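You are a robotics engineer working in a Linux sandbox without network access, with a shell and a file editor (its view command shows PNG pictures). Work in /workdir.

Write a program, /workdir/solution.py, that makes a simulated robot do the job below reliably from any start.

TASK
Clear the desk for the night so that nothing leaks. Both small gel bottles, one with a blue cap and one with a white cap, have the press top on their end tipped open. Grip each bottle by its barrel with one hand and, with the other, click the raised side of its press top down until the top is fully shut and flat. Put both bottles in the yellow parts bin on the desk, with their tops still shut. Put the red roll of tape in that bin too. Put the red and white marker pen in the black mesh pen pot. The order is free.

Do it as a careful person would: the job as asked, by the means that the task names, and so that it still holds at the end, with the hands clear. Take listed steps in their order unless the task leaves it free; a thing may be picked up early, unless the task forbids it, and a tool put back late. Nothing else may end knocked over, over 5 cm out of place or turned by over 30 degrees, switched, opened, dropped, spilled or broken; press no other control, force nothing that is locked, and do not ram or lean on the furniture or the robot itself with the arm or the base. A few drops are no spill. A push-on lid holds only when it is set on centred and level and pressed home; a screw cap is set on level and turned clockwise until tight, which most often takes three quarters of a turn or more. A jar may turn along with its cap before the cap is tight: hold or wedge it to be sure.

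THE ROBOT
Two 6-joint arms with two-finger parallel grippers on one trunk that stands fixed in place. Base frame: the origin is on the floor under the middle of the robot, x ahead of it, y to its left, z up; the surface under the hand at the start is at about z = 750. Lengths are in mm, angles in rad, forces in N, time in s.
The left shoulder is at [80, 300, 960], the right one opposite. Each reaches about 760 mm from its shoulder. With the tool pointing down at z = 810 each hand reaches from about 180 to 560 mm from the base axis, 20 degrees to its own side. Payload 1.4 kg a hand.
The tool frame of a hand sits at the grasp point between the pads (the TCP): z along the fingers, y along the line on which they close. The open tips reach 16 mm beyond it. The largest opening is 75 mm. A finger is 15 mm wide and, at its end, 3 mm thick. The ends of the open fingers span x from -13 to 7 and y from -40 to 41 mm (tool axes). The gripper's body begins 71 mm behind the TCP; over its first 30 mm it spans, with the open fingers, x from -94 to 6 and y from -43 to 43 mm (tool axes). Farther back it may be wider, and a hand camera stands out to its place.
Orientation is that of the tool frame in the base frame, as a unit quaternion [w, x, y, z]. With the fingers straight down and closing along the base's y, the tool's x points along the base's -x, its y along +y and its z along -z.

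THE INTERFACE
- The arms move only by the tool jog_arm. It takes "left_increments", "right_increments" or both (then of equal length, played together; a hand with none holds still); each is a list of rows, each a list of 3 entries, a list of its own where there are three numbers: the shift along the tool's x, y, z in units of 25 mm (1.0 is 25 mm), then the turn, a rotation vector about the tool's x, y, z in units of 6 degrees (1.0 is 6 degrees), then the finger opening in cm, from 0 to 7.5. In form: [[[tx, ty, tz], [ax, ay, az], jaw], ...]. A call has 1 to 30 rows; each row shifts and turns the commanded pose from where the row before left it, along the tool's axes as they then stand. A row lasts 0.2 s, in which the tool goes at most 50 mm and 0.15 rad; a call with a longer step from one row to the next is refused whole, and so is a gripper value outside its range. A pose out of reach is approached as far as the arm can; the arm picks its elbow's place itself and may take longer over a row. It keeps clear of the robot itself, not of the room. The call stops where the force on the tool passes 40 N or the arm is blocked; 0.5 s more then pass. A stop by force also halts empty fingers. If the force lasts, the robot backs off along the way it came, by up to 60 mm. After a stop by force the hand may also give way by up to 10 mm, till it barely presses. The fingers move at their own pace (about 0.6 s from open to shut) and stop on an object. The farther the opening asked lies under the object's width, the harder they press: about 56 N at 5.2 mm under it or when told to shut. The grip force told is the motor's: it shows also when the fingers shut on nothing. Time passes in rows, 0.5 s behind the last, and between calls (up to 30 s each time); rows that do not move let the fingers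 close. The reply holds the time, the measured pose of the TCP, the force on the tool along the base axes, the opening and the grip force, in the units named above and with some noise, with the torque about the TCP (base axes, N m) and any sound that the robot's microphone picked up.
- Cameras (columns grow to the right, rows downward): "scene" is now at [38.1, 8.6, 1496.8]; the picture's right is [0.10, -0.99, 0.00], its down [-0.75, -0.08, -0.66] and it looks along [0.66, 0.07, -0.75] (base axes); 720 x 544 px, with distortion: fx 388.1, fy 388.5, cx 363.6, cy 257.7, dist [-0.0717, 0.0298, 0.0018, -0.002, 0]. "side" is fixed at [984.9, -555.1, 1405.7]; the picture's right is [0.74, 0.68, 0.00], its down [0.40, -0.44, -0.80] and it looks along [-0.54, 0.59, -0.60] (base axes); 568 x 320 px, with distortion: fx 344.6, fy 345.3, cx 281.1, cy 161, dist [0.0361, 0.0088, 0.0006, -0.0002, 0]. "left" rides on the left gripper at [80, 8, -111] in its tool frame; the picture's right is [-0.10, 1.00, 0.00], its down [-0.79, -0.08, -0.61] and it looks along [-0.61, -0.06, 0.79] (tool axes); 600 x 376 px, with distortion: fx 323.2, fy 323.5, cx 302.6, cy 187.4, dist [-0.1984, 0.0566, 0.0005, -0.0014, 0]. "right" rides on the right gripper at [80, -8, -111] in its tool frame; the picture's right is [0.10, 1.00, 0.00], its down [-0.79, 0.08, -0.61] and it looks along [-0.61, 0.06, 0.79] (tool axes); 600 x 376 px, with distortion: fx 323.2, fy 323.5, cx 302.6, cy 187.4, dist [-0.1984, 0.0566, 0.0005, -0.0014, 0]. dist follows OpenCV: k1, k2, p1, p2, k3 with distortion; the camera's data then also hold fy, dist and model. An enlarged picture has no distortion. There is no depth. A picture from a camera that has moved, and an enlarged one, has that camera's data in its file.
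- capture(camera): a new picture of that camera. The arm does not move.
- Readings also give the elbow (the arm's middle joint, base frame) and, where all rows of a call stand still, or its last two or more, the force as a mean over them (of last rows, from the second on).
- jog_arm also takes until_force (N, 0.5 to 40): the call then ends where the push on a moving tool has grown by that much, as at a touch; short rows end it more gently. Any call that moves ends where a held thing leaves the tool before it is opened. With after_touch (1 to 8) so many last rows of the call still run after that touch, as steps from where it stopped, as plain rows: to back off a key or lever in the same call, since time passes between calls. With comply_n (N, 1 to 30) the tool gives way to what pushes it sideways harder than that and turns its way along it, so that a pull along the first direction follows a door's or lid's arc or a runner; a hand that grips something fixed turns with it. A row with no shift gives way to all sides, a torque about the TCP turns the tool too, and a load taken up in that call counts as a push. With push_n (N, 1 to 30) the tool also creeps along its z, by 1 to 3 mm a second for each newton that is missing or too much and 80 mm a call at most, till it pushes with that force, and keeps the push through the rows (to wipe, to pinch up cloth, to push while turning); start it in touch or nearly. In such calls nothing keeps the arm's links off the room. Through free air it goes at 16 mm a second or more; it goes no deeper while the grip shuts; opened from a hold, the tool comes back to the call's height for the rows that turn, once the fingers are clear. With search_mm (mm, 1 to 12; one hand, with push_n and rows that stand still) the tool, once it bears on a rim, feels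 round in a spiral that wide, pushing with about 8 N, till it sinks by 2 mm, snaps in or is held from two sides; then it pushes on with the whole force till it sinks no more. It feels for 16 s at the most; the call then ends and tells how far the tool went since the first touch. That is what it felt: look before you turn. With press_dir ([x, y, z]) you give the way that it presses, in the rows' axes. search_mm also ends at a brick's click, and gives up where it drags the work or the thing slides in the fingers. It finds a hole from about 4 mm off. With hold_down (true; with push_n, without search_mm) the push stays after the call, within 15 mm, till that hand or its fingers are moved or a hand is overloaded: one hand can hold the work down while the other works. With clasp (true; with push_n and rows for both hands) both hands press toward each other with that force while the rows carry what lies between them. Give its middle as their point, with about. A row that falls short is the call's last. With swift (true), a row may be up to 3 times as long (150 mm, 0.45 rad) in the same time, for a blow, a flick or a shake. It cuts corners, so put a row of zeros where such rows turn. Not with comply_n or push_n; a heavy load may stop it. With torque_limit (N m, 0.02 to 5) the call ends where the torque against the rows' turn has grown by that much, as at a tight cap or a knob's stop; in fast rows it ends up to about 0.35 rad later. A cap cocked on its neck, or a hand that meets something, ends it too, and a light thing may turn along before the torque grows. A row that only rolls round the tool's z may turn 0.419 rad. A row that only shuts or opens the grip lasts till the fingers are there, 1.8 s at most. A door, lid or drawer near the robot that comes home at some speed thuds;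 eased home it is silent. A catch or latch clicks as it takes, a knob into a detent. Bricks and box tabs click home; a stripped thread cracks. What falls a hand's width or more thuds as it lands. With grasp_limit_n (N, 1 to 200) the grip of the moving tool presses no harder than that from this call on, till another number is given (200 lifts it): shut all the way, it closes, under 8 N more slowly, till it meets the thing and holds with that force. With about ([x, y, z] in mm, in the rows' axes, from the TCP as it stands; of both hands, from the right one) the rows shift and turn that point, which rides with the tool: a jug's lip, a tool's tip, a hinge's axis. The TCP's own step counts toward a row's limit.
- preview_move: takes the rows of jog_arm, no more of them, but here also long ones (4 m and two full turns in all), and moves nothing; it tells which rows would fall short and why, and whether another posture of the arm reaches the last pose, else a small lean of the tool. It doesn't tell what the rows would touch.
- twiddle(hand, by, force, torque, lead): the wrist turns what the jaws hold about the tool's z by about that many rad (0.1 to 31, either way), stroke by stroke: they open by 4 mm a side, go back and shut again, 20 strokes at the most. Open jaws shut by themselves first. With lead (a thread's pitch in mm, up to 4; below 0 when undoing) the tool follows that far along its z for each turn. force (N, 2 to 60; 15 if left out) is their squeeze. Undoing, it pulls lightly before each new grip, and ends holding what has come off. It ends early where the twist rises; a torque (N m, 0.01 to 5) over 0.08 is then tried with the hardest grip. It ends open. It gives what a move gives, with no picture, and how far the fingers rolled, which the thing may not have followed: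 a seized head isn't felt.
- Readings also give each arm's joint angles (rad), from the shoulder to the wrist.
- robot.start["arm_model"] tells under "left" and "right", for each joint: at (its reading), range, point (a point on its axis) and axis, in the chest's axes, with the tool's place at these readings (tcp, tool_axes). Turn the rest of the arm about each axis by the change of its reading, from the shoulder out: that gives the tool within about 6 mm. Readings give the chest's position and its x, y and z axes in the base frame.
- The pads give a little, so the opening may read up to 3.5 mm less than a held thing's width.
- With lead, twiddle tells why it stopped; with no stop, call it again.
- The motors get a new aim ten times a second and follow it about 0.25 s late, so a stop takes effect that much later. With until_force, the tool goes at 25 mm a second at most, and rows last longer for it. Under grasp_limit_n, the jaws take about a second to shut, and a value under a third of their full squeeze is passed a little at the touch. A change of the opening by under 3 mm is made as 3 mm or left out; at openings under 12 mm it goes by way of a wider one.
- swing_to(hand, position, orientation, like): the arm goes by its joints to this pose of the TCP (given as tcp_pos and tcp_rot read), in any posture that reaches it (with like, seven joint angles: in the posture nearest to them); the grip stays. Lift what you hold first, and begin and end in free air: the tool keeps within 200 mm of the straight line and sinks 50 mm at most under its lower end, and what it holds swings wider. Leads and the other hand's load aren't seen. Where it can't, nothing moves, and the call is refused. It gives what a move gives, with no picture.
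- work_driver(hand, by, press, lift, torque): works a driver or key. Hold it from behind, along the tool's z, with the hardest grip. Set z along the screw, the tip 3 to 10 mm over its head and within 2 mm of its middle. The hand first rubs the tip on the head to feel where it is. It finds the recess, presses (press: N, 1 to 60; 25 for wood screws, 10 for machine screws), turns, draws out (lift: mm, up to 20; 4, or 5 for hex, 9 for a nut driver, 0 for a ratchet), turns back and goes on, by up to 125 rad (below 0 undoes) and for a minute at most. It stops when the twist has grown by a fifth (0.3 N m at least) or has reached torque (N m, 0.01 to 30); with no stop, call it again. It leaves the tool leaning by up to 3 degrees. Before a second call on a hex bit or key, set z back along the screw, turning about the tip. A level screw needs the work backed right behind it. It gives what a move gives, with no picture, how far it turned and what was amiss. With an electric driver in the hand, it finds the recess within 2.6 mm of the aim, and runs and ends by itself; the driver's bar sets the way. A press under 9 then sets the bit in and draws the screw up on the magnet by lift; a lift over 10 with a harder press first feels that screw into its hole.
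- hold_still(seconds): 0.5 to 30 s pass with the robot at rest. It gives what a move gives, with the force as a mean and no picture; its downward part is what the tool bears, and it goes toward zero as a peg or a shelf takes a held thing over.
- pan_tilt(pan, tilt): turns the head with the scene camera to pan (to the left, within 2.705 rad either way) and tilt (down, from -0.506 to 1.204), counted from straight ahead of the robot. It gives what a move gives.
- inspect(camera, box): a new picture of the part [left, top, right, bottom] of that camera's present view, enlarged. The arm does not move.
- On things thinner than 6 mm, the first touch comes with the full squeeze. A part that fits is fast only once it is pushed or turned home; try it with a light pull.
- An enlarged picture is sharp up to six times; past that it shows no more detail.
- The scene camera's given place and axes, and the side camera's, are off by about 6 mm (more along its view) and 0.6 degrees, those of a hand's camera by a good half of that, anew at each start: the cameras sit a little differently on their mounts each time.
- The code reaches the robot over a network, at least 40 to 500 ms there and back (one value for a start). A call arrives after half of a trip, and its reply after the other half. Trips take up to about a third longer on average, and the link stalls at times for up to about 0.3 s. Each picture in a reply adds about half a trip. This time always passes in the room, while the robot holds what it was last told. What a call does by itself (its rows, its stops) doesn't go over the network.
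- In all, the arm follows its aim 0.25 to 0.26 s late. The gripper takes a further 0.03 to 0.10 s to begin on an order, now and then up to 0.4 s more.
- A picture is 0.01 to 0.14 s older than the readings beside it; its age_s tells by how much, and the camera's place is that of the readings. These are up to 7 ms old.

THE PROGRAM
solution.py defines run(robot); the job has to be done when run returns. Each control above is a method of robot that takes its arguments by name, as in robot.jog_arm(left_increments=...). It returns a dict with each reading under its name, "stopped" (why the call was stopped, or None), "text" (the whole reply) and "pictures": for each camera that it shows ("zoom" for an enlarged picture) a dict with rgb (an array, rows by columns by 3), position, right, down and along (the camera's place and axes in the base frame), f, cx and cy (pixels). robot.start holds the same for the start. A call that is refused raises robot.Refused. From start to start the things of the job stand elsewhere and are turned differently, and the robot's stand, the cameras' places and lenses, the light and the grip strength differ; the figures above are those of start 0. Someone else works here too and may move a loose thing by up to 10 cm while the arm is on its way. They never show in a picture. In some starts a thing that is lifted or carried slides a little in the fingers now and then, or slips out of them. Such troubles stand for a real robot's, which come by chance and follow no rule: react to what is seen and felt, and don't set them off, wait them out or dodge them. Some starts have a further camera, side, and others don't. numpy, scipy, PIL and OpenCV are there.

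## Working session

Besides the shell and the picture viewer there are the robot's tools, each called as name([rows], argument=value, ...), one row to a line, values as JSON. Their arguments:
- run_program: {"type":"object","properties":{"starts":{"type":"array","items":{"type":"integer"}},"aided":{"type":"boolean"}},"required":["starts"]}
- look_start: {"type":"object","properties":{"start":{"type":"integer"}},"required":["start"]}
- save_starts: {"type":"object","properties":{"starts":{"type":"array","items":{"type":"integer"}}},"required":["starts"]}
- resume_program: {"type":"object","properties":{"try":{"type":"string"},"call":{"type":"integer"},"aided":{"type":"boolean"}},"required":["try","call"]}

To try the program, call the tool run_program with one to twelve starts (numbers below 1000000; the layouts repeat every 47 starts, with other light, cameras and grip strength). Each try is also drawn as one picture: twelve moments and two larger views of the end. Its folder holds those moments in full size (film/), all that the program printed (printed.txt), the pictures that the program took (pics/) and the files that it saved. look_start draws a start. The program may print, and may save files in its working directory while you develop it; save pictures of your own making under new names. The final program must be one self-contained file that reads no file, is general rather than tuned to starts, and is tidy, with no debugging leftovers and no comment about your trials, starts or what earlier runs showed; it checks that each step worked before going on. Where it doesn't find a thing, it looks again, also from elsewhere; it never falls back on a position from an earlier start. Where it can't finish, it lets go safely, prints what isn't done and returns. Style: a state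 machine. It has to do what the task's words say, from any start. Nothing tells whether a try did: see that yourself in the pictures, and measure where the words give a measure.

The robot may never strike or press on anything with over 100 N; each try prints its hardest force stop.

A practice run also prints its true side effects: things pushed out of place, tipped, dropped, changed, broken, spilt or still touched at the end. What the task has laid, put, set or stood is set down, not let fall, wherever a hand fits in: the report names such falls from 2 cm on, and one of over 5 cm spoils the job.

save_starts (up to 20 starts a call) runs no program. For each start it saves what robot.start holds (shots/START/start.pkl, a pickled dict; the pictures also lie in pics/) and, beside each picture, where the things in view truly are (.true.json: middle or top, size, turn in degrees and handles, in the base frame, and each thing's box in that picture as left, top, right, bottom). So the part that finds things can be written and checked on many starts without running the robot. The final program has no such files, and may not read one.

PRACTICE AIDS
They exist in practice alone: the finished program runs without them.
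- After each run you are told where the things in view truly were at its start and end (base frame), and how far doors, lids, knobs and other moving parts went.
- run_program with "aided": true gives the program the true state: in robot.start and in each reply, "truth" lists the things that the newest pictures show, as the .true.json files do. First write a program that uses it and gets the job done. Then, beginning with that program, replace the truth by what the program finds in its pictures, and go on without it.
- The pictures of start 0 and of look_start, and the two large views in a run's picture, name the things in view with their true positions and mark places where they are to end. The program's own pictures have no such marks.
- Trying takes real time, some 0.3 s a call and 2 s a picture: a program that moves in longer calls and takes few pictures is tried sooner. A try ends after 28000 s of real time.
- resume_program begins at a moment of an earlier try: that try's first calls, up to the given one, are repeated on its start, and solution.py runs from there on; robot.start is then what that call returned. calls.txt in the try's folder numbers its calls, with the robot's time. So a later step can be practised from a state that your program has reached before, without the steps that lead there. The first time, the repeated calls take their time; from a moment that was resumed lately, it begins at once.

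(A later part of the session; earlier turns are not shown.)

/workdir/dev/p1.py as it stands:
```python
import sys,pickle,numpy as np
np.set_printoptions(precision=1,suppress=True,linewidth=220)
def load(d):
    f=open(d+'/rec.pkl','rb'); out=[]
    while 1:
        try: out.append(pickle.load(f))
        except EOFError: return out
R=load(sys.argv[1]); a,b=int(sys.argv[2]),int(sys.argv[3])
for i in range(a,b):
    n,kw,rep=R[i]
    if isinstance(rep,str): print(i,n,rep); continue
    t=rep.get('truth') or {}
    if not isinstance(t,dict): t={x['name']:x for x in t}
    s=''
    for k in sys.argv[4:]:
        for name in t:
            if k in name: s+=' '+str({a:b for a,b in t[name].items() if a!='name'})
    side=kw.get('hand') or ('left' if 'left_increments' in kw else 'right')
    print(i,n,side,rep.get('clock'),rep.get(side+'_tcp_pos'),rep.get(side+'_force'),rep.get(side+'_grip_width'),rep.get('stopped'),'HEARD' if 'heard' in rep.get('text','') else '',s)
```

```bash
cd /workdir; cat src/f_plan.py
```

```text
# ----------------------------------------------------------------- planning

IMPOSSIBLE = 1000.0
APPROACH, SAG, SKIM = 55.0, 18.0, 9.0
PRESS_LEVERS = (8.5, 12.0, 5.5)

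# A way to hold a thing: the opening before the grip and after it, the squeeze, and the width while it is held.
Hold = namedtuple("Hold", "name open free squeeze least most")
BY_CAP = Hold("cap", 48.0, 38.0, 20.0, 19.0, 27.0)
BY_FACES = Hold("faces", 50.0, 50.0, 12.0, 20.0, 31.0)
BY_BARREL = Hold("barrel", 50.0, 38.0, 15.0, 19.0, 31.0)
BY_FLANKS = Hold("flanks", 60.0, 52.0, 20.0, 31.0, 42.0)
BY_WALL = Hold("wall", 40.0, 35.0, 25.0, 10.0, 19.0)
ACROSS = Hold("across", 75.0, 75.0, 20.0, 55.0, 66.0)
BY_SHAFT = Hold("shaft", 42.0, 36.0, 25.0, 13.0, 22.0)
PINCHES = {"bin": Hold("rim", 44.0, 30.0, 50.0, 0.8, 16.0), "pot": Hold("rim", 30.0, 20.0, 20.0, 0.5, 9.0),
           "bottle": BY_CAP}

# A pick and place: the tool at and before the grip, at and above the release, and the thing at rest.
Move = namedtuple("Move", "arm thing hold cost take before spot put above rest")
# A slide over the desk: the tool at and before the pinch, and the tool and the thing on the way.
Slide = namedtuple("Slide", "arm thing hold cost take before hand track")
# A place to shut a bottle: the holding tool at and before the grip, the bottle's pose, the pressing tool's axes.
Station = namedtuple("Station", "arm thing hold cost take before stand turn")


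def holds_for(thing):
    """The ways to hold a thing, the safest first: a bottle that slides out of a barrel grip is caught by its cap."""
    if thing.held:
        return [thing.hold]
    if thing.kind == "bottle":
        return [BY_CAP, BY_FLANKS] if thing.lying else [BY_BARREL, BY_CAP]
    return [BY_WALL, ACROSS] if thing.kind == "tape" else [BY_SHAFT]


def park_pose(arm):
    return frame([380, 400 * SIDE[arm.side], 1060], pointing(0.26 * SIDE[arm.side], 0.61))


def barrier(lack, slope):
    """No cost while nothing is lacking, else prohibitive and growing."""
    return np.where(lack > 0, IMPOSSIBLE + slope * lack, 0.0)


def staged(cheap, dear, most=350):
    """Add a slow cost to the best candidates of a quick one; the rest count as impossible."""
    chosen = np.argsort(cheap)[:most]
    chosen = chosen[cheap[chosen] < IMPOSSIBLE]
    total = cheap + 4 * IMPOSSIBLE
    if len(chosen):
        total[chosen] = cheap[chosen] + dear(chosen)
    return total


def way_out(pose, upward, length, count):
    """Poses on a straight line away from tool poses, between backward (0) and upward (1)."""
    way = unit(upward[:, None] * UP - (1 - upward[:, None]) * pose[:, :3, 2])
    along = np.linspace(0, 1, count)[:, None] * (way * np.reshape(length(way), (-1, 1)))[:, None]
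    return shifted(pose[:, None], along)


def lowest(pose, balls):
    return (pose[..., 2, :3] @ balls[:, :3].T - balls[:, 3]).min(-1) + pose[..., 2, 3]


def rim_of(container):
    return DESK + 2 * REST_HEIGHT[container.kind] if container else DESK


def refined(q):
    """Sequences of postures (..., steps, 6) with a further posture in each gap."""
    twice = np.repeat(q, 2, -2)
    return (twice[..., 1:, :] + twice[..., :-1, :]) / 2


def tilt_of(pose):
    return np.arccos(np.clip(pose[..., 2, 2], -1, 1))


class Planner:
    """Finds poses and paths that keep the joints in range and the arms off everything."""

    def __init__(self, world):
        self.world = world
        self.rng = np.random.default_rng(0)
        self.found = defaultdict(list)
        self.brush = 0.0

    def search_again(self, task, cost, bounds, *effort):
        """A search that also tries what was found for the same kind of task before."""
        x, price = search(cost, bounds, self.rng, *effort, hints=self.found[task][-12:])
        self.found[task].append(x[0])
        return x, price

    @staticmethod
    def joint_cost(arm, q):
        """Cost of sequences of postures (..., steps, 6) for coming near a joint's end."""
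        room = arm.room(q).min(-1)
        return barrier(-room, 500) + 120 * np.maximum(0.2 - room, 0)

    def gaps(self, balls, skip=(), near=(), other=None, hollow=()):
        """Clearances of ball sets (..., n, 4): desk, trunk, the other arm if given, things, clutter.

        Things that are near by intent need less room, and so do flat things while they may be brushed aside.
        Containers count as solid unless they are named as hollow.
        """
        shape, flat = balls.shape[:-1], balls.reshape(-1, 4)
        low = np.flatnonzero(flat[:, 2] - flat[:, 3] < DESK + 170)
        some = flat[low]
        bottom = some[:, 2] - some[:, 3]

        def least(chosen, distance):
            full = np.full(len(flat), ROOMY)
            full[chosen] = np.minimum(distance, ROOMY)
            return full.reshape(shape).min(-1)

        gaps = [least(low, 2 * (bottom - DESK) + 12), least(slice(None), trunk_gap(flat))]
        if other:
            theirs = other.balls(other.q, other.width)
            close = np.flatnonzero(((flat[:, :3] > theirs[:, :3].min(0) - 130)
                                    & (flat[:, :3] < theirs[:, :3].max(0) + 130)).all(1))
            between = (cdist(flat[close, :3], theirs[:, :3]) - theirs[:, 3]).min(1) - flat[close, 3]
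            gaps.append(least(close, between - 14))
        for thing in self.world.standing():
            if thing not in skip:
                distance = distance_to((PRISMS if thing in hollow else SOLIDS)[thing.kind], thing.pose, some)
                gaps.append(least(low, distance + (6 if thing in near else self.brush * thing.is_flat)))
        gaps.append(least(low, np.maximum(self.world.clutter[map_cells(some)] - some[:, 3],
                                          bottom - DESK - CLUTTER_HEIGHT)))
        return np.stack(gaps, -1)

    @staticmethod
    def crowding(gaps, need=6.0):
        """Cost of clearances (..., steps, obstacles); clutter is only guessed, so it forbids nothing."""
        tight = ((ROOMY - np.maximum(gaps, 0)) / 6) ** 2
        return (barrier(need - gaps[..., :-1].min((-1, -2)), 10) + tight.max(-2).sum(-1) + tight.mean(-2).sum(-1)
                + 8 * np.clip(5 - gaps[..., -1].min(-1), 0, 25))

    @staticmethod
    def body(arm, q, jaw, thing=None, grip=None, sag=0.0):
        """Balls of an arm and of the thing that it holds, whose pose in the tool frame is grip."""
        if thing is None:
            return arm.balls(q, jaw)
        held = shifted(arm.pose_at(q) @ (thing.grip if grip is None else grip), -sag * UP)
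        return np.concatenate([arm.balls(q, jaw), moved_balls(held, BALLS[thing.kind])], -2)

    # ---- free paths

    def path(self, arm, goal):
        """A joint path to the goal posture through two points on the way; a load is kept low, but free to sag."""
        start, load, jaw = arm.q, arm.load, max(arm.width, arm.jaw)
        travel = np.linalg.norm(np.diff(arm.balls(np.linspace(start, goal, 6), jaw)[..., :3], axis=0), axis=-1)
        count = int(np.clip(travel.sum(0).max() / 75, 2, 12))

        def postures(x):
            corners = np.linspace(start, goal, 4) + np.pad(x.reshape(-1, 2, 6), ((0, 0), (1, 1), (0, 0)))
            part = np.arange(1, count + 1)[:, None] / count
            return (corners[:, :-1, None] + np.diff(corners, axis=1)[:, :, None] * part).reshape(len(x), -1, 6)

        def cost(x):
            q = postures(x)
            ends = min(arm.room(np.array([start, goal])).min(), 0)
            cheap = barrier(ends - 0.005 - arm.room(q).min(-1), 500) + 6 * (x * x).sum(1) ** 0.5
            if load:
                held = arm.pose_at(q) @ load.grip
                tilts, heights = tilt_of(held), held[..., 2, 3]
                cheap += 0.25 * np.maximum(heights.max(1) - np.maximum(heights[:, 0], heights[:, -1]), 0)
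                if load.kind == "bottle":
                    cheap += 150 * np.maximum(tilts.max(1) - np.maximum(tilts[:, 0], tilts[:, -1]) - 0.2, 0)

            def dear(i):
                gaps = self.gaps(self.body(arm, q[i], jaw, load, sag=SAG), other=arm.other)
                return self.crowding(np.minimum(gaps + relief, ROOMY), 8.0) + 3 * np.mean(
                    ((ROOMY - np.minimum(gaps, ROOMY)) / 6) ** 2, 1).sum(-1)
            return staged(cheap, dear, 60)

        end_gaps = self.gaps(self.body(arm, np.array([start, goal]), jaw, load, sag=SAG), other=arm.other)
        steps = np.arange(1, 3 * count + 1)[:, None]
        relief = np.maximum(np.maximum(ROOMY - end_gaps[0], 0) * 0.5 ** (steps - 1),
                            np.maximum(ROOMY - end_gaps[1], 0) * 0.5 ** (3 * count - steps))
        best = np.zeros((1, 12))
        price = cost(best)[0]
        spread = np.tile([0.25, 0.55, 0.55, 0.55, 0.35, 0.4], 2)
        for scale in (0.5, 1.0, 1.5):
            if price < (12 if scale == 0.5 else 150):
                break
            x, new_price = search(cost, np.outer(spread * scale, [-1, 1]), self.rng, 120, 5, 3)
            if new_price < price:
                best, price = x, new_price
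        if price >= IMPOSSIBLE:
            raise Trouble(f"no free path for the {arm.side} arm")
        return postures(best)[0]

    def escape(self, arm):
        """A pose a short, straight way up and away from whatever a hand is near."""
        def poses(x):
            way = unit(np.c_[x[:, :2], np.ones(len(x))])
            return shifted(arm.pose, way[:, None] * np.linspace(10, 60, 6)[:, None])

        def cost(x):
            q = arm.joints_for(poses(x))
            gaps = self.gaps(self.body(arm, q, arm.width, arm.load), other=arm.other, hollow=self.world.standing())
            return ((np.maximum(15 - gaps[..., :-1], 0) ** 2).sum((1, 2)) + 5 * (x * x).sum(1)
                    + barrier(-0.03 - arm.room(q).min(1), 500))
        return poses(search(cost, [(-1.5, 1.5)] * 2, self.rng, 150, 2, 3)[0])[0, -1]

    def aside(self, arm):
        """A posture high at the arm's own side, in which its load leans about as it does now."""
        def postures(x):
            turn = spin("z", x[:, 3]) @ arm.pose[:3, :3] @ spin("y", x[:, 4])
            return arm.joints_for(frame(park_pose(arm)[:3, 3] + x[:, :3], turn))[:, None]

        def cost(x):
            q = postures(x)
            cheap = self.joint_cost(arm, q) + np.linalg.norm(x * [1, 1, 1, 60, 400], axis=1) / 10
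            return staged(cheap, lambda i: self.crowding(self.gaps(self.body(arm, q[i], arm.width, arm.load))), 100)

        bounds = [(-60, 160), (-90, 90), (-120, 20), (-3.3, 3.3), (-0.7, 0.7)]
        return postures(search(cost, bounds, self.rng, 3000, 4)[0])[0, 0]

    def fits(self, move):
        """Whether a held thing can be taken straight from above to the release pose of a corrected move."""
        arm, way = move.arm, move.above[:3, 3] - move.put[:3, 3]
        q = arm.joints_for(shifted(move.put, np.linspace(0, 1, 9)[:, None] * way))
        gaps = self.gaps(self.body(arm, q, move.hold.free, move.thing), hollow=[move.spot.container])
        return arm.room(q).min() > -0.025 and gaps[:, :-1].min() > 3

    # ---- grips

    @staticmethod
    def grips(thing, hold, x):
        """Tool poses that grip a thing, and their cost, from four numbers between -1 and 1."""
        a, b, c, d = x.T
        if thing.kind == "tape":
            pitch = 0.38 + 0.38 * b
            turn = pointing(3.3 * a, pitch)
            rim = thing.pose[:3, 3] + 9.5 * UP + 23.5 * (hold is BY_WALL) * np.sign(c)[:, None] * turn[:, :, 1]
            at_rim = np.c_[np.interp(pitch, [0, 0.35, 0.75], [-4.9, -2.4, -1.0]), 0 * pitch,
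                           np.interp(pitch, [0, 0.35], [2.0, 4.5])]
            pose = frame(rim - (turn @ at_rim[..., None])[..., 0], turn)
            cost = 12 * pitch ** 2 + 40 * (hold is ACROSS)
        elif thing.kind == "bottle" and not thing.lying:
            pitch = 0.4 + 0.95 * b
            tips, heading = (35 + 0 * d, 3.3 * a) if hold is BY_CAP else (12 + 3 * d, np.pi * (c > 0) + 0.25 * a)
            height = tips + 16 * np.cos(pitch) + 7 * np.abs(np.sin(pitch))
            pose = thing.pose @ frame(height[:, None] * UP, pointing(heading, pitch))
            cost = 6 * pitch ** 2 + (220 if hold is BY_CAP else 15 * a ** 2 + 3 * (d + 1))
        else:
            if thing.kind == "marker":
                axis = thing.pose[:3, 0] * np.where(d > 0, 1, -1)[:, None]
                along = 16 + 32 * np.abs(d)
                pitch, cost = 0.3 + 0.7 * b, 0.3 * np.abs(along - 36)
            else:
                axis = thing.pose[:3, 2] * np.ones((len(x), 1))
                along = 45 + 0 * d if hold is BY_CAP else -8 + 20 * d
                pitch, cost = 1.0 * b, 0 * d
            lean = 0.2 * a
            heading = np.arctan2(-axis[:, 1], -axis[:, 0])
            turn = spin("z", heading) @ spin("x", lean) @ pointing(0 * a, pitch, np.pi * (c > 0))
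            pose = frame(thing.pose[:3, 3] + axis * along[:, None] - turn @ [0, 0, 6.0], turn)
            cost = cost + 10 * pitch ** 2 + 900 * lean ** 2
        fingers = hand_balls("left", hold.open)[:30]
        rise = np.maximum(DESK + 1 - lowest(pose, fingers), 0)
        return shifted(pose, rise[:, None] * UP), cost + barrier(rise - 6, 10)

    def move(self, arm, thing, hold, spot, effort=1, ignore=()):
        """Plan to take a thing, unless it is held already, to a spot."""
        shape = BALLS[thing.kind]
        reach = rim_of(thing.inside) + 25 - thing.pose[2, 3] if thing.inside else APPROACH

        def build(x):
            if thing.held:
                take, cost = np.repeat((thing.pose @ inverse(thing.grip))[None], len(x), 0), 0.0
            else:
                take, cost = self.grips(thing, hold, x[:, :4])
            grip = inverse(take) @ thing.pose
            rest, rest_cost = spot.poses(thing, x[:, 6:], grip)
            depth = np.maximum(rim_of(spot.container) + 14 - lowest(rest, shape), 35)
            come = way_out(take, 0.6 * x[:, 4], lambda way: reach / np.maximum(way[:, 2], 0.65 if thing.inside else 1), 4)
            leave = way_out(rest @ inverse(grip), x[:, 5], lambda way: depth / np.maximum(way[:, 2], 0.65), 9)
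            return come, leave, grip, rest, cost + rest_cost

        def cost(x):
            come, leave, grip, _, cheap = build(x)
            q_come = arm.joints_for(np.concatenate([come, shifted(come[:, :1], 30 * UP)], 1))
            q_leave = arm.joints_for(leave)
            cheap = cheap + self.joint_cost(arm, q_leave) + (0 if thing.held else self.joint_cost(arm, q_come))
            cheap += 60 * thing.failed_grips.count((arm, hold))
            cheap += barrier(rim_of(spot.container) + 10 - lowest(leave[:, -1] @ grip, shape), 10)

            def dear(i):
                leaving = self.body(arm, q_leave[i], hold.free, thing, grip[i, None])
                total = self.crowding(self.gaps(leaving, [thing], hollow=[spot.container]))
                total += barrier(4 - self.gaps(leaving[:, -1], [thing])[:, :-1].min(1), 10)
                if not thing.held:
                    total += self.crowding(self.gaps(arm.balls(q_come[i, :4], hold.open), ignore, [thing], None, [thing.inside]))
                    as_read = arm_balls(arm.side, q_come[i, 0] - arm.offsets, hold.open)
                    total += barrier(2 - trunk_gap(as_read.reshape(-1, 4)).reshape(len(i), -1).min(1), 10)
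                return total
            return staged(cheap, dear)

        bounds = [(-1, 1)] * 4 + [(0, 1), (0.2, 1)] + spot.bounds(thing)
        x, price = self.search_again((arm, hold, type(spot)), cost, bounds, 12000 * effort, 6 + 2 * effort, 10 * effort)
        come, leave, _, rest, _ = build(x)
        return Move(arm, thing, hold, price, come[0, 0], come[0, -1], spot, leave[0, 0], leave[0, -1], rest[0])

    def slide(self, arm, thing, wish, ignore=()):
        """Plan to pinch a container's rim or a bottle's cap, and slide it to where wish(poses) is least.

        A wall that is pinched askew swings into line with the fingers as they close. A bottle skims the desk.
        """
        hold, part = PINCHES[thing.kind], np.linspace(0, 1, 7)[:, None]
        lift = SKIM * (hold is BY_CAP) * (part % 1 > 0) * UP
        skip = [thing, *ignore, *(other for other in self.world.standing() if other.inside is thing)]

        def build(x):
            if thing.kind == "bin":
                back = np.abs(x[:, 0]) < 0.33
                rim = np.where(back[:, None], np.c_[42 * x[:, 1], 111 + 0 * back],
                               np.c_[71 * np.sign(x[:, 0]), 88 * x[:, 1]])
                heading = np.where(back, 0, np.pi / 2) + np.pi * (x[:, 2] > 0)
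                askew = np.sign(x[:, 11]) * np.maximum(np.abs(x[:, 11]) - 0.4, 0) * ~back
                cost = 12.0 * back + 150 * np.abs(askew)
            else:
                rim = 39 * (hold is not BY_CAP) * np.c_[np.cos(3.3 * x[:, 0]), np.sin(3.3 * x[:, 0])]
                heading, askew, cost = 3.3 * x[:, 0] + np.pi / 2 + np.pi * (x[:, 2] > 0), 0 * x[:, 0], 0.0
            top = CAP_TOP - 2 if hold is BY_CAP else REST_HEIGHT[thing.kind]
            height = top - x[:, 12] + 16 * np.cos(x[:, 3]) + 7 * np.sin(x[:, 3])
            pinch = frame(np.c_[rim, height], pointing(heading, x[:, 3]))
            take = thing.pose @ frame(pinch[:, :3, 3], pointing(heading + askew, x[:, 3]))
            lined_up = take @ inverse(pinch)
            start = np.c_[lined_up[:, :2, 3], askew + yaw_of(thing.pose)]
            end = x[:, 5:8] + [*thing.pose[:2, 3], yaw_of(thing.pose)]
            steps = start[:, None] + (end - start)[:, None] * part + 4 * part * (1 - part) * x[:, None, 8:11]
            track = resting(thing.kind, steps[..., 2], steps)
            cost += (20 - x[:, 12]) ** 2 + np.linalg.norm(np.diff(steps * [1, 1, 90], axis=1), axis=-1).sum(1) / 8
            return way_out(take, x[:, 4], lambda way: 45, 3), track, pinch, cost

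        def cost(x):
            come, track, pinch, cheap = build(x)
            hand = shifted(track @ pinch[:, None], lift)
            leave = shifted(hand[:, -1:], (come[:, -1, :3, 3] - come[:, 0, :3, 3])[:, None])
            q = arm.joints_for(np.concatenate([come, hand, leave], 1))
            cheap = cheap + self.joint_cost(arm, q) + wish(track[:, -1])

            def dear(i):
                total = self.crowding(self.gaps(arm.balls(q[i, :3], hold.open), ignore, [thing], hollow=[thing]))
                total += self.crowding(self.gaps(arm.balls(refined(q[i, 3:]), hold.open), skip))
                walls = refined(moved_balls(track[i], BALLS[thing.kind]).swapaxes(1, 2)).swapaxes(1, 2)
                total += self.crowding((self.gaps(walls, skip) + relief)[..., 1:])
                return total + self.world.off_desk(thing.kind, track[i, 1:]).max(1)
            return staged(cheap, dear, 200)

        relief = np.maximum(8 - self.gaps(moved_balls(thing.pose, BALLS[thing.kind]), skip), 0)
        turn = 2.4 if hold is BY_CAP else 1.2
        bounds = [(-1, 1)] * 3 + [(0.2, 1.3), (0.4, 1), (-260, 260), (-260, 260), (-turn, turn),
                                  (-70, 70), (-70, 70), (-0.4, 0.4), (-1.1, 1.1), (13, 21)]
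        x, price = self.search_again((arm, thing), cost, bounds, 40000, 12)
        come, track, pinch, _ = build(x)
        return Slide(arm, thing, hold, price, come[0, 0], come[0, -1], shifted(track[0] @ pinch[0], lift), track[0])

    def viewpoint(self, arm, target, wish):
        """Plan a posture high over the things from which the hand's camera sees a point."""
        def build(x):
            axes = pointing(x[:, 0], np.pi / 2 - x[:, 1], x[:, 2])
            camera = frame(target - axes[:, :, 2] * x[:, 3:4], axes @ spin("x", -x[:, 4]))
            return camera, arm.joints_for(camera @ inverse(arm.mount))

        def cost(x):
            camera, q = build(x)
            cheap = self.joint_cost(arm, q[:, None]) + wish(camera, q) + x[:, 3] / 12

            def dear(i):
                balls = arm.balls(q[i, None], WIDEST_JAW)
                low = (balls[:, 0, :, 2] - balls[:, 0, :, 3]).min(1)
                return self.crowding(self.gaps(balls, other=arm.other), 25.0) + barrier(DESK + 150 - low, 5)
            return staged(cheap, dear, 200)

        x, price = search(cost, [(-3.3, 3.3), (0.5, 1.45), (-3.3, 3.3), (260, 460), (0.05, 0.3)], self.rng, 8000, 5)
        if price >= IMPOSSIBLE:
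            raise Trouble(f"the {arm.side} hand has no way to look there")
        return build(x)[1][0]

    def station(self, holder, bottle, wish=None):
        """Plan a barrel grip and a press, where the bottle stands or, given a wish, on a new place.

        The long edge of the shut fingertips is laid across the raised rim of the top, its outer end a little lower.
        """
        presser = holder.other

        def build(x):
            stand = resting("bottle", x[:, 9], x[:, 7:10]) if wish else np.repeat(bottle.pose[None], len(x), 0)
            take = stand @ frame(x[:, 2:3] * UP, pointing(np.pi * (x[:, 0] > 0), x[:, 1], np.pi))
            outward = np.sign(x[:, 3] + 1e-9)
            turn = (spin("z", yaw_of(stand) + outward * np.pi / 2 + x[:, 4]) @ spin("y", outward * x[:, 10])
                    @ spin("x", np.pi + outward * np.where(x[:, 0] > 0, -x[:, 5], x[:, 5])))
            return stand, way_out(take, 0.5 * x[:, 6], lambda way: APPROACH, 3), self.press_pose(stand, turn)

        def cost(x):
            stand, come, press = build(x)
            q_hold = holder.joints_for(come)
            q_press = presser.joints_for(shifted(press[:, None], np.outer([-8, 10, 45], UP)))
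            cheap = self.joint_cost(holder, q_hold) + self.joint_cost(presser, q_press)
            cheap += 60 * x[:, 4] ** 2 + 30 * (x[:, 5] - 0.6) ** 2 + 900 * (x[:, 10] - 0.08) ** 2
            cheap += 0.1 * np.maximum(distance_from(shoulder(presser.side), stand) - 430, 0)
            cheap += sum(70 * (arm is holder) * (distance_from(place, stand) < 50) for arm, place in bottle.failed_at)
            if wish:
                cheap += wish(stand) + self.world.off_desk("bottle", stand)

            def dear(i):
                pressing = presser.balls(q_press[i], 0)
                total = self.crowding(self.gaps(holder.balls(q_hold[i], BY_FACES.open), [bottle]))
                total += self.crowding(self.gaps(pressing, [bottle]))
                total += self.crowding(self.gaps(moved_balls(stand[i, None], BALLS["bottle"]), [bottle])[..., 1:], 12.0)
                lack = (np.array([14, 24, 24]) - gap_between(pressing, holder.balls(q_hold[i, :1], 25))).max(1)
                aim = q_press[i, 0] - presser.offsets + PRESS_FORCE * presser.bend(q_press[i, 0])
                held = arm_balls(holder.side, q_hold[i, 0] - holder.offsets, 25)
                total += 4 * np.maximum(14 - gap_between(arm_balls(presser.side, aim, 0), held), 0)
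                return total + barrier(lack, 10) + 3 * np.maximum(lack + 12, 0)
            return staged(cheap, dear, 200)

        bounds = [(-1, 1), (0.65, 1.0), (0, 17), (-1, 1), (-0.5, 0.5), (0.6, 1.1), (0, 1),
                  (300, 640), (-230, 260), (-3.3, 3.3), (0.0, 0.22)]
        x, price = self.search_again(holder, cost, bounds, 60000 if wish else 6000, 9)
        stand, come, press = build(x)
        return Station(holder, bottle, BY_FACES, price, come[0, 0], come[0, -1], stand[0], press[0, :3, :3])

    @staticmethod
    def press_pose(stand, turn, lever=PRESS_LEVERS[0]):
        """The tool pose in which the end of the lower finger touches a top that lies flat."""
        tip = turn[..., 0] * 0.5 - turn[..., 1] * 3.5 * np.sign(turn[..., 2:, 1]) + turn[..., 2] * 14
        return frame(carry(stand, np.array([[0, lever, CAP_TOP]]))[..., 0, :] - tip, turn)


class InBin:
    """On the floor of the bin, best at one end if more is to come; flat things may be let go a little aslant."""

    def __init__(self, container, most_fall, more_to_come):
        self.container, self.most_fall, self.more_to_come = container, most_fall, more_to_come

    def bounds(self, thing):
        return [(-50, 50), (-95, 95), (-3.3, 3.3), (-0.7, 0.7), (-0.7, 0.7), (0, self.most_fall), (-1, 1)]

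    def poses(self, thing, x, grip):
        lying = thing.lying & (x[:, 6] > 0)
        flat = lying | (thing.kind == "tape")
        rest = resting(thing.kind, x[:, 2], carry(self.container.pose, x[:, :3] * [1, 1, 0]), lying, CONTAINER_FLOOR)
        pose = frame(rest[:, :3, 3], spin("x", x[:, 3] * flat) @ spin("y", x[:, 4] * flat) @ rest[:, :3, :3])
        fall = (CONTAINER_FLOOR + x[:, 5] - lowest(pose, BALLS[thing.kind])) * flat
        cost = 4 * fall + barrier(fall - self.most_fall - 0.5, 10) + self.more_to_come * (75 - np.abs(x[:, 1]))
        return shifted(pose, fall[:, None] * UP), cost


class InPot:
    """Standing on the floor of the pot, with the end far from the fingers down."""

    def __init__(self, container):
        self.container = container

    def bounds(self, thing):
        return [(-14, 14), (-14, 14), (-3.3, 3.3), (-0.3, 0.3), (-0.3, 0.3)]

    def poses(self, thing, x, grip):
        up_end = np.sign(inverse(grip)[:, 0, 3])
        turn = spin("x", x[:, 3]) @ spin("y", x[:, 4]) @ spin("z", x[:, 2]) @ spin("y", -up_end * np.pi / 2)
        pose = frame(self.container.pose[:3, 3] + np.c_[x[:, :2], 0 * x[:, 0]], turn)
        pose[:, 2, 3] += CONTAINER_FLOOR + 2 - lowest(pose, BALLS[thing.kind])
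        return pose, 60 * (x[:, 3] ** 2 + x[:, 4] ** 2)


class OnDesk:
    """Resting on a free part of the desk; wish(poses) prices the places."""

    def __init__(self, world, wish, around=(480, 50, 0, 0), spread=(260, 330, 3.3, 1)):
        self.world, self.wish, self.container = world, wish, None
        self.around, self.spread = np.array(around, float), np.array(spread, float)

    def bounds(self, thing):
        return list(zip(self.around - self.spread, self.around + self.spread))

    def poses(self, thing, x, grip):
        lying = thing.lying & (x[:, 3] > 0)
        pose = resting(thing.kind, x[:, 2], x[:, :3], lying)
        return pose, self.wish(pose) + self.world.off_desk(thing.kind, pose) + 150 * lying
```

```bash
cd /workdir; cat src/b_arm.py
```

```text
# --------------------------------------------------------------- arm motion

WIDEST_JAW = 75.0
TRAIL = np.array([0.003, 0.013, 0.004, 0.004, 0.0045, 0.003])
DEAD_BAND, BLOCKED = 0.0015, 18.0
STIFFNESS = np.array([80.0, 80.0, 80.0, 10.0, 10.0, 10.0]) * 1000
MOST_UPSETS = MOST_CALIBRATIONS = 3
PRESS_STEP, PRESS_FORCE, MOST_PRESS_FORCE, PRESS_SPREAD = 2.5, 5.0, 9.0, 16.0


class Arm:
    """One arm, steered in true joint angles: the readings plus their estimated errors.

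    Each joint trails its aim by its friction, so the aim leads by a trail that is learnt for each direction.
    """

    def __init__(self, robot, side, errors):
        self.robot, self.side, self.errors = robot, side, errors
        self.other = self.load = None
        self.jaw = WIDEST_JAW
        self.clicks, self.calibrations, self.upsets = 0, 0, MOST_UPSETS
        self.note(robot.start)
        self.aim = self.first_read = self.read
        self.trail = np.array([TRAIL, -TRAIL])
        self.lens = View(robot.start["pictures"][side], side)
        self.mount = inverse(self.pose) @ self.lens.read

    # ---- where it is

    def note(self, reply):
        self.read = np.delete(np.array(reply[self.side + "_joint angles"], float), 2)
        self.width, self.force = reply[self.side + "_grip_width"], reply[self.side + "_force"]

    def base_shift(self, errors):
        """The shift that goes with the joints' errors, as the tool's place is read about right at the start."""
        true, read = tool_pose(self.side, np.array([self.first_read + errors[:6], self.first_read]))
        return read[:3, 3] - true[:3, 3] + errors[6:9]

    @property
    def offsets(self):
        return self.errors[:6]

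    @property
    def q(self):
        return self.read + self.offsets

    @property
    def pose(self):
        return self.pose_at(self.q)

    def pose_at(self, q):
        return shifted(tool_pose(self.side, q), self.base_shift(self.errors))

    def joints_for(self, pose):
        return joints_for(self.side, shifted(pose, -self.base_shift(self.errors)))

    def balls(self, q, jaw):
        return arm_balls(self.side, q, jaw) + [*self.base_shift(self.errors), 0]

    def room(self, q):
        return joint_room(q - self.offsets)

    @property
    def to_calibrate(self):
        return self.upsets >= MOST_UPSETS and self.calibrations < MOST_CALIBRATIONS

    def miss(self, goal):
        span = twist_between(self.pose, goal)
        return max(np.linalg.norm(span[:3]), 80 * np.linalg.norm(span[3:]))

    # ---- calls to the robot

    def call(self, control, **arguments):
        """Call the robot and take its readings; returns why the arm fell short, if it did."""
        reply = control(**arguments)
        self.note(reply)
        self.other.note(reply)
        self.clicks += "click" in reply["text"]
        return reply["stopped"] or ("out of reach" if "out of reach" in reply["text"] else None)

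    def swing(self, aim):
        pose = tool_pose(self.side, aim)
        x, y, z, w = Rotation.from_matrix(pose[:3, :3]).as_quat().tolist()
        stop = self.call(self.robot.swing_to, hand=self.side, position=pose[:3, 3].tolist(),
                         orientation=[w, x, y, z], like=np.insert(aim, 2, 0).tolist())
        self.aim = aim
        return stop

    def relax(self):
        """Aim at where the arm is, so that it pushes on nothing and rows start from a known pose."""
        self.aim = np.clip(self.read, *JOINT_STOPS.T)
        with suppress(self.robot.Refused):
            self.swing(self.aim)

    def check(self, stop):
        if stop:
            self.relax()
            self.trail = np.array([TRAIL, -TRAIL])
            raise Trouble(f"the {self.side} arm was stopped: {stop}")

    def rows(self, aims):
        """jog_arm rows through the aims."""
        rows = []
        for last, aim in zip([self.aim, *aims], aims):
            for count in range(1, 200):
                poses = tool_pose(self.side, np.linspace(last, aim, count + 1))
                moves = inverse(poses[:-1]) @ poses[1:]
                shifts, turns = moves[:, :3, 3], Rotation.from_matrix(moves[:, :3, :3]).as_rotvec()
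                if np.linalg.norm(shifts, axis=1).max() < 48 and np.linalg.norm(turns, axis=1).max() < 0.145:
                    break
            rows += [[(shift / 25).tolist(), (np.degrees(turn) / 6).tolist(), self.jaw / 10]
                     for shift, turn in zip(shifts, turns)]
        return rows

    def jog(self, aims):
        rows = self.rows(aims)
        for i in range(0, len(rows), 30):
            self.check(self.call(self.robot.jog_arm, **{self.side + "_increments": rows[i:i + 30]}))
        self.aim = aims[-1]

    def fingers(self, opening, squeeze=200.0):
        """Open or shut the fingers; a call that ends early is repeated."""
        self.jaw = min(opening, WIDEST_JAW)
        rows = {self.side + "_increments": self.rows([self.aim] * 2)}
        for _ in range(3):
            if not self.call(self.robot.jog_arm, grasp_limit_n=squeeze, **rows):
                break

    # ---- moves

    def drag(self, q):
        """The shoulder's friction grows with the reach."""
        reach = np.linalg.norm(tool_pose(self.side, q)[:2, 3] - shoulder(self.side)[:2])
        return np.array([1, 0.5 + reach / 750, 1, 1, 1, 1])

    def lead(self, path):
        """Aims that make the joints follow a path."""
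        aims, aim, last = [], self.aim, self.q
        for q in path:
            moving = np.abs(q - last) > DEAD_BAND
            aim = np.where(moving, q - self.offsets + np.where(q > last, *self.trail) * self.drag(q), aim)
            last = np.where(moving, q, last)
            aims.append(np.clip(aim, *JOINT_STOPS.T))
        return aims

    def step(self, q, free=True):
        """A short, exact move; in free air it also shows how far the joints trail."""
        need, aim = q - self.q, self.lead([q])[0]
        try:
            self.check(self.swing(aim))
        except self.robot.Refused:
            self.jog([aim])
        lag = (self.aim - self.read) / self.drag(q)
        for trail, way in zip(self.trail, (1, -1)):
            trail += 0.5 * free * (way * need > DEAD_BAND) * (way * np.clip(way * lag, -TRAIL, 3 * TRAIL) - trail)

    def follow(self, path):
        """A long move along a joint path."""
        self.jog(self.lead(path))
        self.step(path[-1], free=False)

    def line(self, goals, stride):
        """Joint path of straight moves of the tool through one pose or several."""
        poses = [self.pose]
        for goal in np.reshape(goals, (-1, 4, 4)):
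            start = poses[-1]
            span = twist_between(start, goal)
            count = 1 + int(max(np.linalg.norm(span[:3]), 300 * np.linalg.norm(span[3:])) / stride)
            poses += [nudged(start, span * (i + 1) / count) for i in range(count)]
        return self.joints_for(np.array(poses[1:]))

    def glide(self, goal, within=np.inf, stride=30.0, free=True):
        """Go straight to a pose in steps and close in on it, but only once where the hand may touch something."""
        for q in self.line(goal, stride):
            self.step(q, free)
            self.check(self.miss(self.pose_at(q)) > BLOCKED and "something is in its way")
        for _ in range(3 if free else 1):
            if self.miss(goal) > within:
                self.step(self.joints_for(goal), free)
        return self.miss(goal)

    def bend(self, q):
        """By how much the aim must lead postures for the tool to push down with one newton."""
        here, there = (tool_pose(self.side, q[..., None, :] + step * np.eye(6))[..., 2, 3] for step in (0, 1e-5))
        return (here - there) / 1e-5 / STIFFNESS

    def press(self, goal):
        """Lower the tool onto a pose and push on, harder and harder; tells whether something clicked.

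        The height by which the tool stays behind becomes a load on the joints that pushes straight down.
        Where that is not enough, the fingers part, so that the lower one pushes with the joints' friction behind it.
        """
        clicks, level, aside, force = self.clicks, self.pose[2, 3], np.zeros(2), 0.0
        with suppress(self.robot.Refused):
            while self.clicks == clicks and force < MOST_PRESS_FORCE and self.pose[2, 3] > goal[2, 3] - 10:
                here = self.pose[:3, 3]
                level = min(level, here[2]) - PRESS_STEP - max(here[2] - level, 0) / 4
                aside = np.clip(aside + 0.3 * (goal[:2, 3] - here[:2]), -4, 4)
                q = self.joints_for(frame([*(goal[:2, 3] + aside), here[2] - PRESS_STEP], goal[:3, :3]))
                bend = self.bend(q)
                force = (here[2] - level - PRESS_STEP) / (bend ** 2 @ STIFFNESS)
                need = q - self.q + force * bend
                trail = np.where(need > 0, *self.trail) * self.drag(q) * np.tanh(np.abs(need) / DEAD_BAND)
                if self.swing(np.clip(q - self.offsets + trail + force * bend, *JOINT_STOPS.T)):
                    break
        if self.clicks == clicks and self.pose[2, 3] > goal[2, 3] - 10:
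            self.fingers(PRESS_SPREAD)
        clicked = self.clicks > clicks
        self.relax()
        return clicked
```

```bash
cd /workdir; export OMP_NUM_THREADS=1; cat dev/brief.sh; cat dev/tr.py; ./dev/brief.sh 034_start6 2>&1 | head -40; python3 dev/p1.py runs/034_start6 305 320 2>&1 | cut -c1-220
```

```text
#!/bin/bash
# brief.sh RUN: one token per plan, with widths and troubles
f=$(find /workdir/runs/$1 -name log.txt | head -1)
python3 - "$f" <<'P'
import sys,re
out=[]
for l in open(sys.argv[1]):
    m=re.match(r'\[(\d+)-(\d+) t(\d+) cpu\d+\] (\w+) (.*)',l)
    if m:
        a,b,t,s,r=m.groups()
        if s=='choose' and r:
            k=r.split(); to=re.search(r'-> (\w+)',r); out.append('\n%s %s %s %s %s %s c%s:'%(a,k[0][:2],k[1][0].upper(),k[2],k[3],to.group(1) if to else '',re.search(r'cost (\d+)',r).group(1)))
        elif s in('grip','transport','slide','press'): out.append('%s%s'%(s[0],(re.findall(r'w([\d.]+)$',r) or [''])[0]))
        elif s in('search','calibrate','read_labels','recover'): out.append(s[:4])
    elif 'heard' in l: out.append('<%s>'%l.split('heard:')[1].strip())
    elif l.startswith('trouble') or l.startswith('not done'): out.append('{%s}'%l.strip()[:70])
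print(' '.join(out))
P
# tr.py run name a b: truth of a thing at each picture/call where it changed
import sys,glob,pickle,numpy as np
d,name,a,b=sys.argv[1],sys.argv[2],int(sys.argv[3]),int(sys.argv[4])
f=open(glob.glob('/workdir/runs/'+d+'/**/rec.pkl',recursive=True)[0],'rb'); i=-1; last=None
while 1:
    try: n,kw,rep=pickle.load(f)
    except EOFError: break
    i+=1
    if not a<=i<=b or not isinstance(rep,dict): continue
    t=rep.get('truth') or []; t=t.values() if isinstance(t,dict) else t
    for x in t:
        if name in x['name']:
            s=(x['centre'],x.get('yaw'),x.get('tilt'))
            if s!=last: print(i,n[:5],kw.get('camera',''),*s)
            last=s
cali cali read 
28 Sl L rim bin  c151: g5.0 s29.8 
55 Mo L wall tape InBin c97: g14.7 t13.9 
92 Mo R barrel white OnDesk c75: g24.9 t24.9 
122 St R faces white  c43: g25.2 <click> p25.2 
159 Mo L barrel white InBin c45: g24.6 t24.3 
195 Sl L rim bin  c172: g2.9 s29.8 
218 Sl R cap blue  c71: g22.3 s38.4 
242 Mo L barrel blue OnDesk c57: g25.3 t25.3 
268 St R faces blue  c38: g25.8 <click> p25.8 
304 Sl L rim bin  c79: g5.4 s30.4 
325 Sl L rim bin  c31: g2.9 s29.8 
350 Mo L barrel blue InBin c68: g24.1 t24.1 
384 Sl L rim pot  c58: g4.8 s19.9 
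405 Sl L rim bin  c109: g2.9 s29.8 
426 Sl L rim pot  c38: g5.7 s19.6 
446 Mo L shaft marker InPot c40: g15.8 t15.8
305 jog_arm left 494.5 [762.1, 196.3, 925.1] [-16.6, 0.4, 0.7] 44.2 None  
306 swing_to left 495.4 [761.9, 198.2, 926.0] [-2.7, 0.3, -1.5] 44.2 None  
307 capture right None None None None None  
308 inspect right None None None None None  
309 swing_to left 497.1 [761.9, 196.4, 926.9] [11.2, -0.1, -0.7] 44.2 None  
310 swing_to left 498.0 [764.9, 195.8, 909.5] [-5.5, 0.5, 2.4] 44.2 None  
311 swing_to left 498.8 [766.2, 194.5, 899.0] [-16.5, 0.7, 1.9] 44.2 None  
312 swing_to left 499.6 [766.4, 193.0, 890.3] [-9.4, 0.8, 0.9] 44.2 None  
313 swing_to left 500.4 [770.1, 191.5, 884.6] [13.9, 0.7, -0.8] 44.2 None  
314 jog_arm left 501.8 [767.3, 189.9, 880.2] [-4.0, -0.8, 0.6] 5.4 None  
315 jog_arm left 506.0 [682.1, 104.9, 879.9] [13.5, -2.6, -3.1] 5.4 None  
316 swing_to left 506.8 [681.0, 105.1, 879.6] [4.6, -1.0, -2.0] 5.4 None  
317 swing_to left 507.6 [680.7, 105.3, 879.6] [-2.2, 0.0, -2.4] 5.4 None  
318 swing_to left 508.5 [680.2, 104.4, 878.4] [-7.5, 0.6, -0.5] 5.4 None  
319 jog_arm left 509.7 [680.8, 104.4, 879.2] [3.7, -0.6, -0.4] 30.4 None  
```

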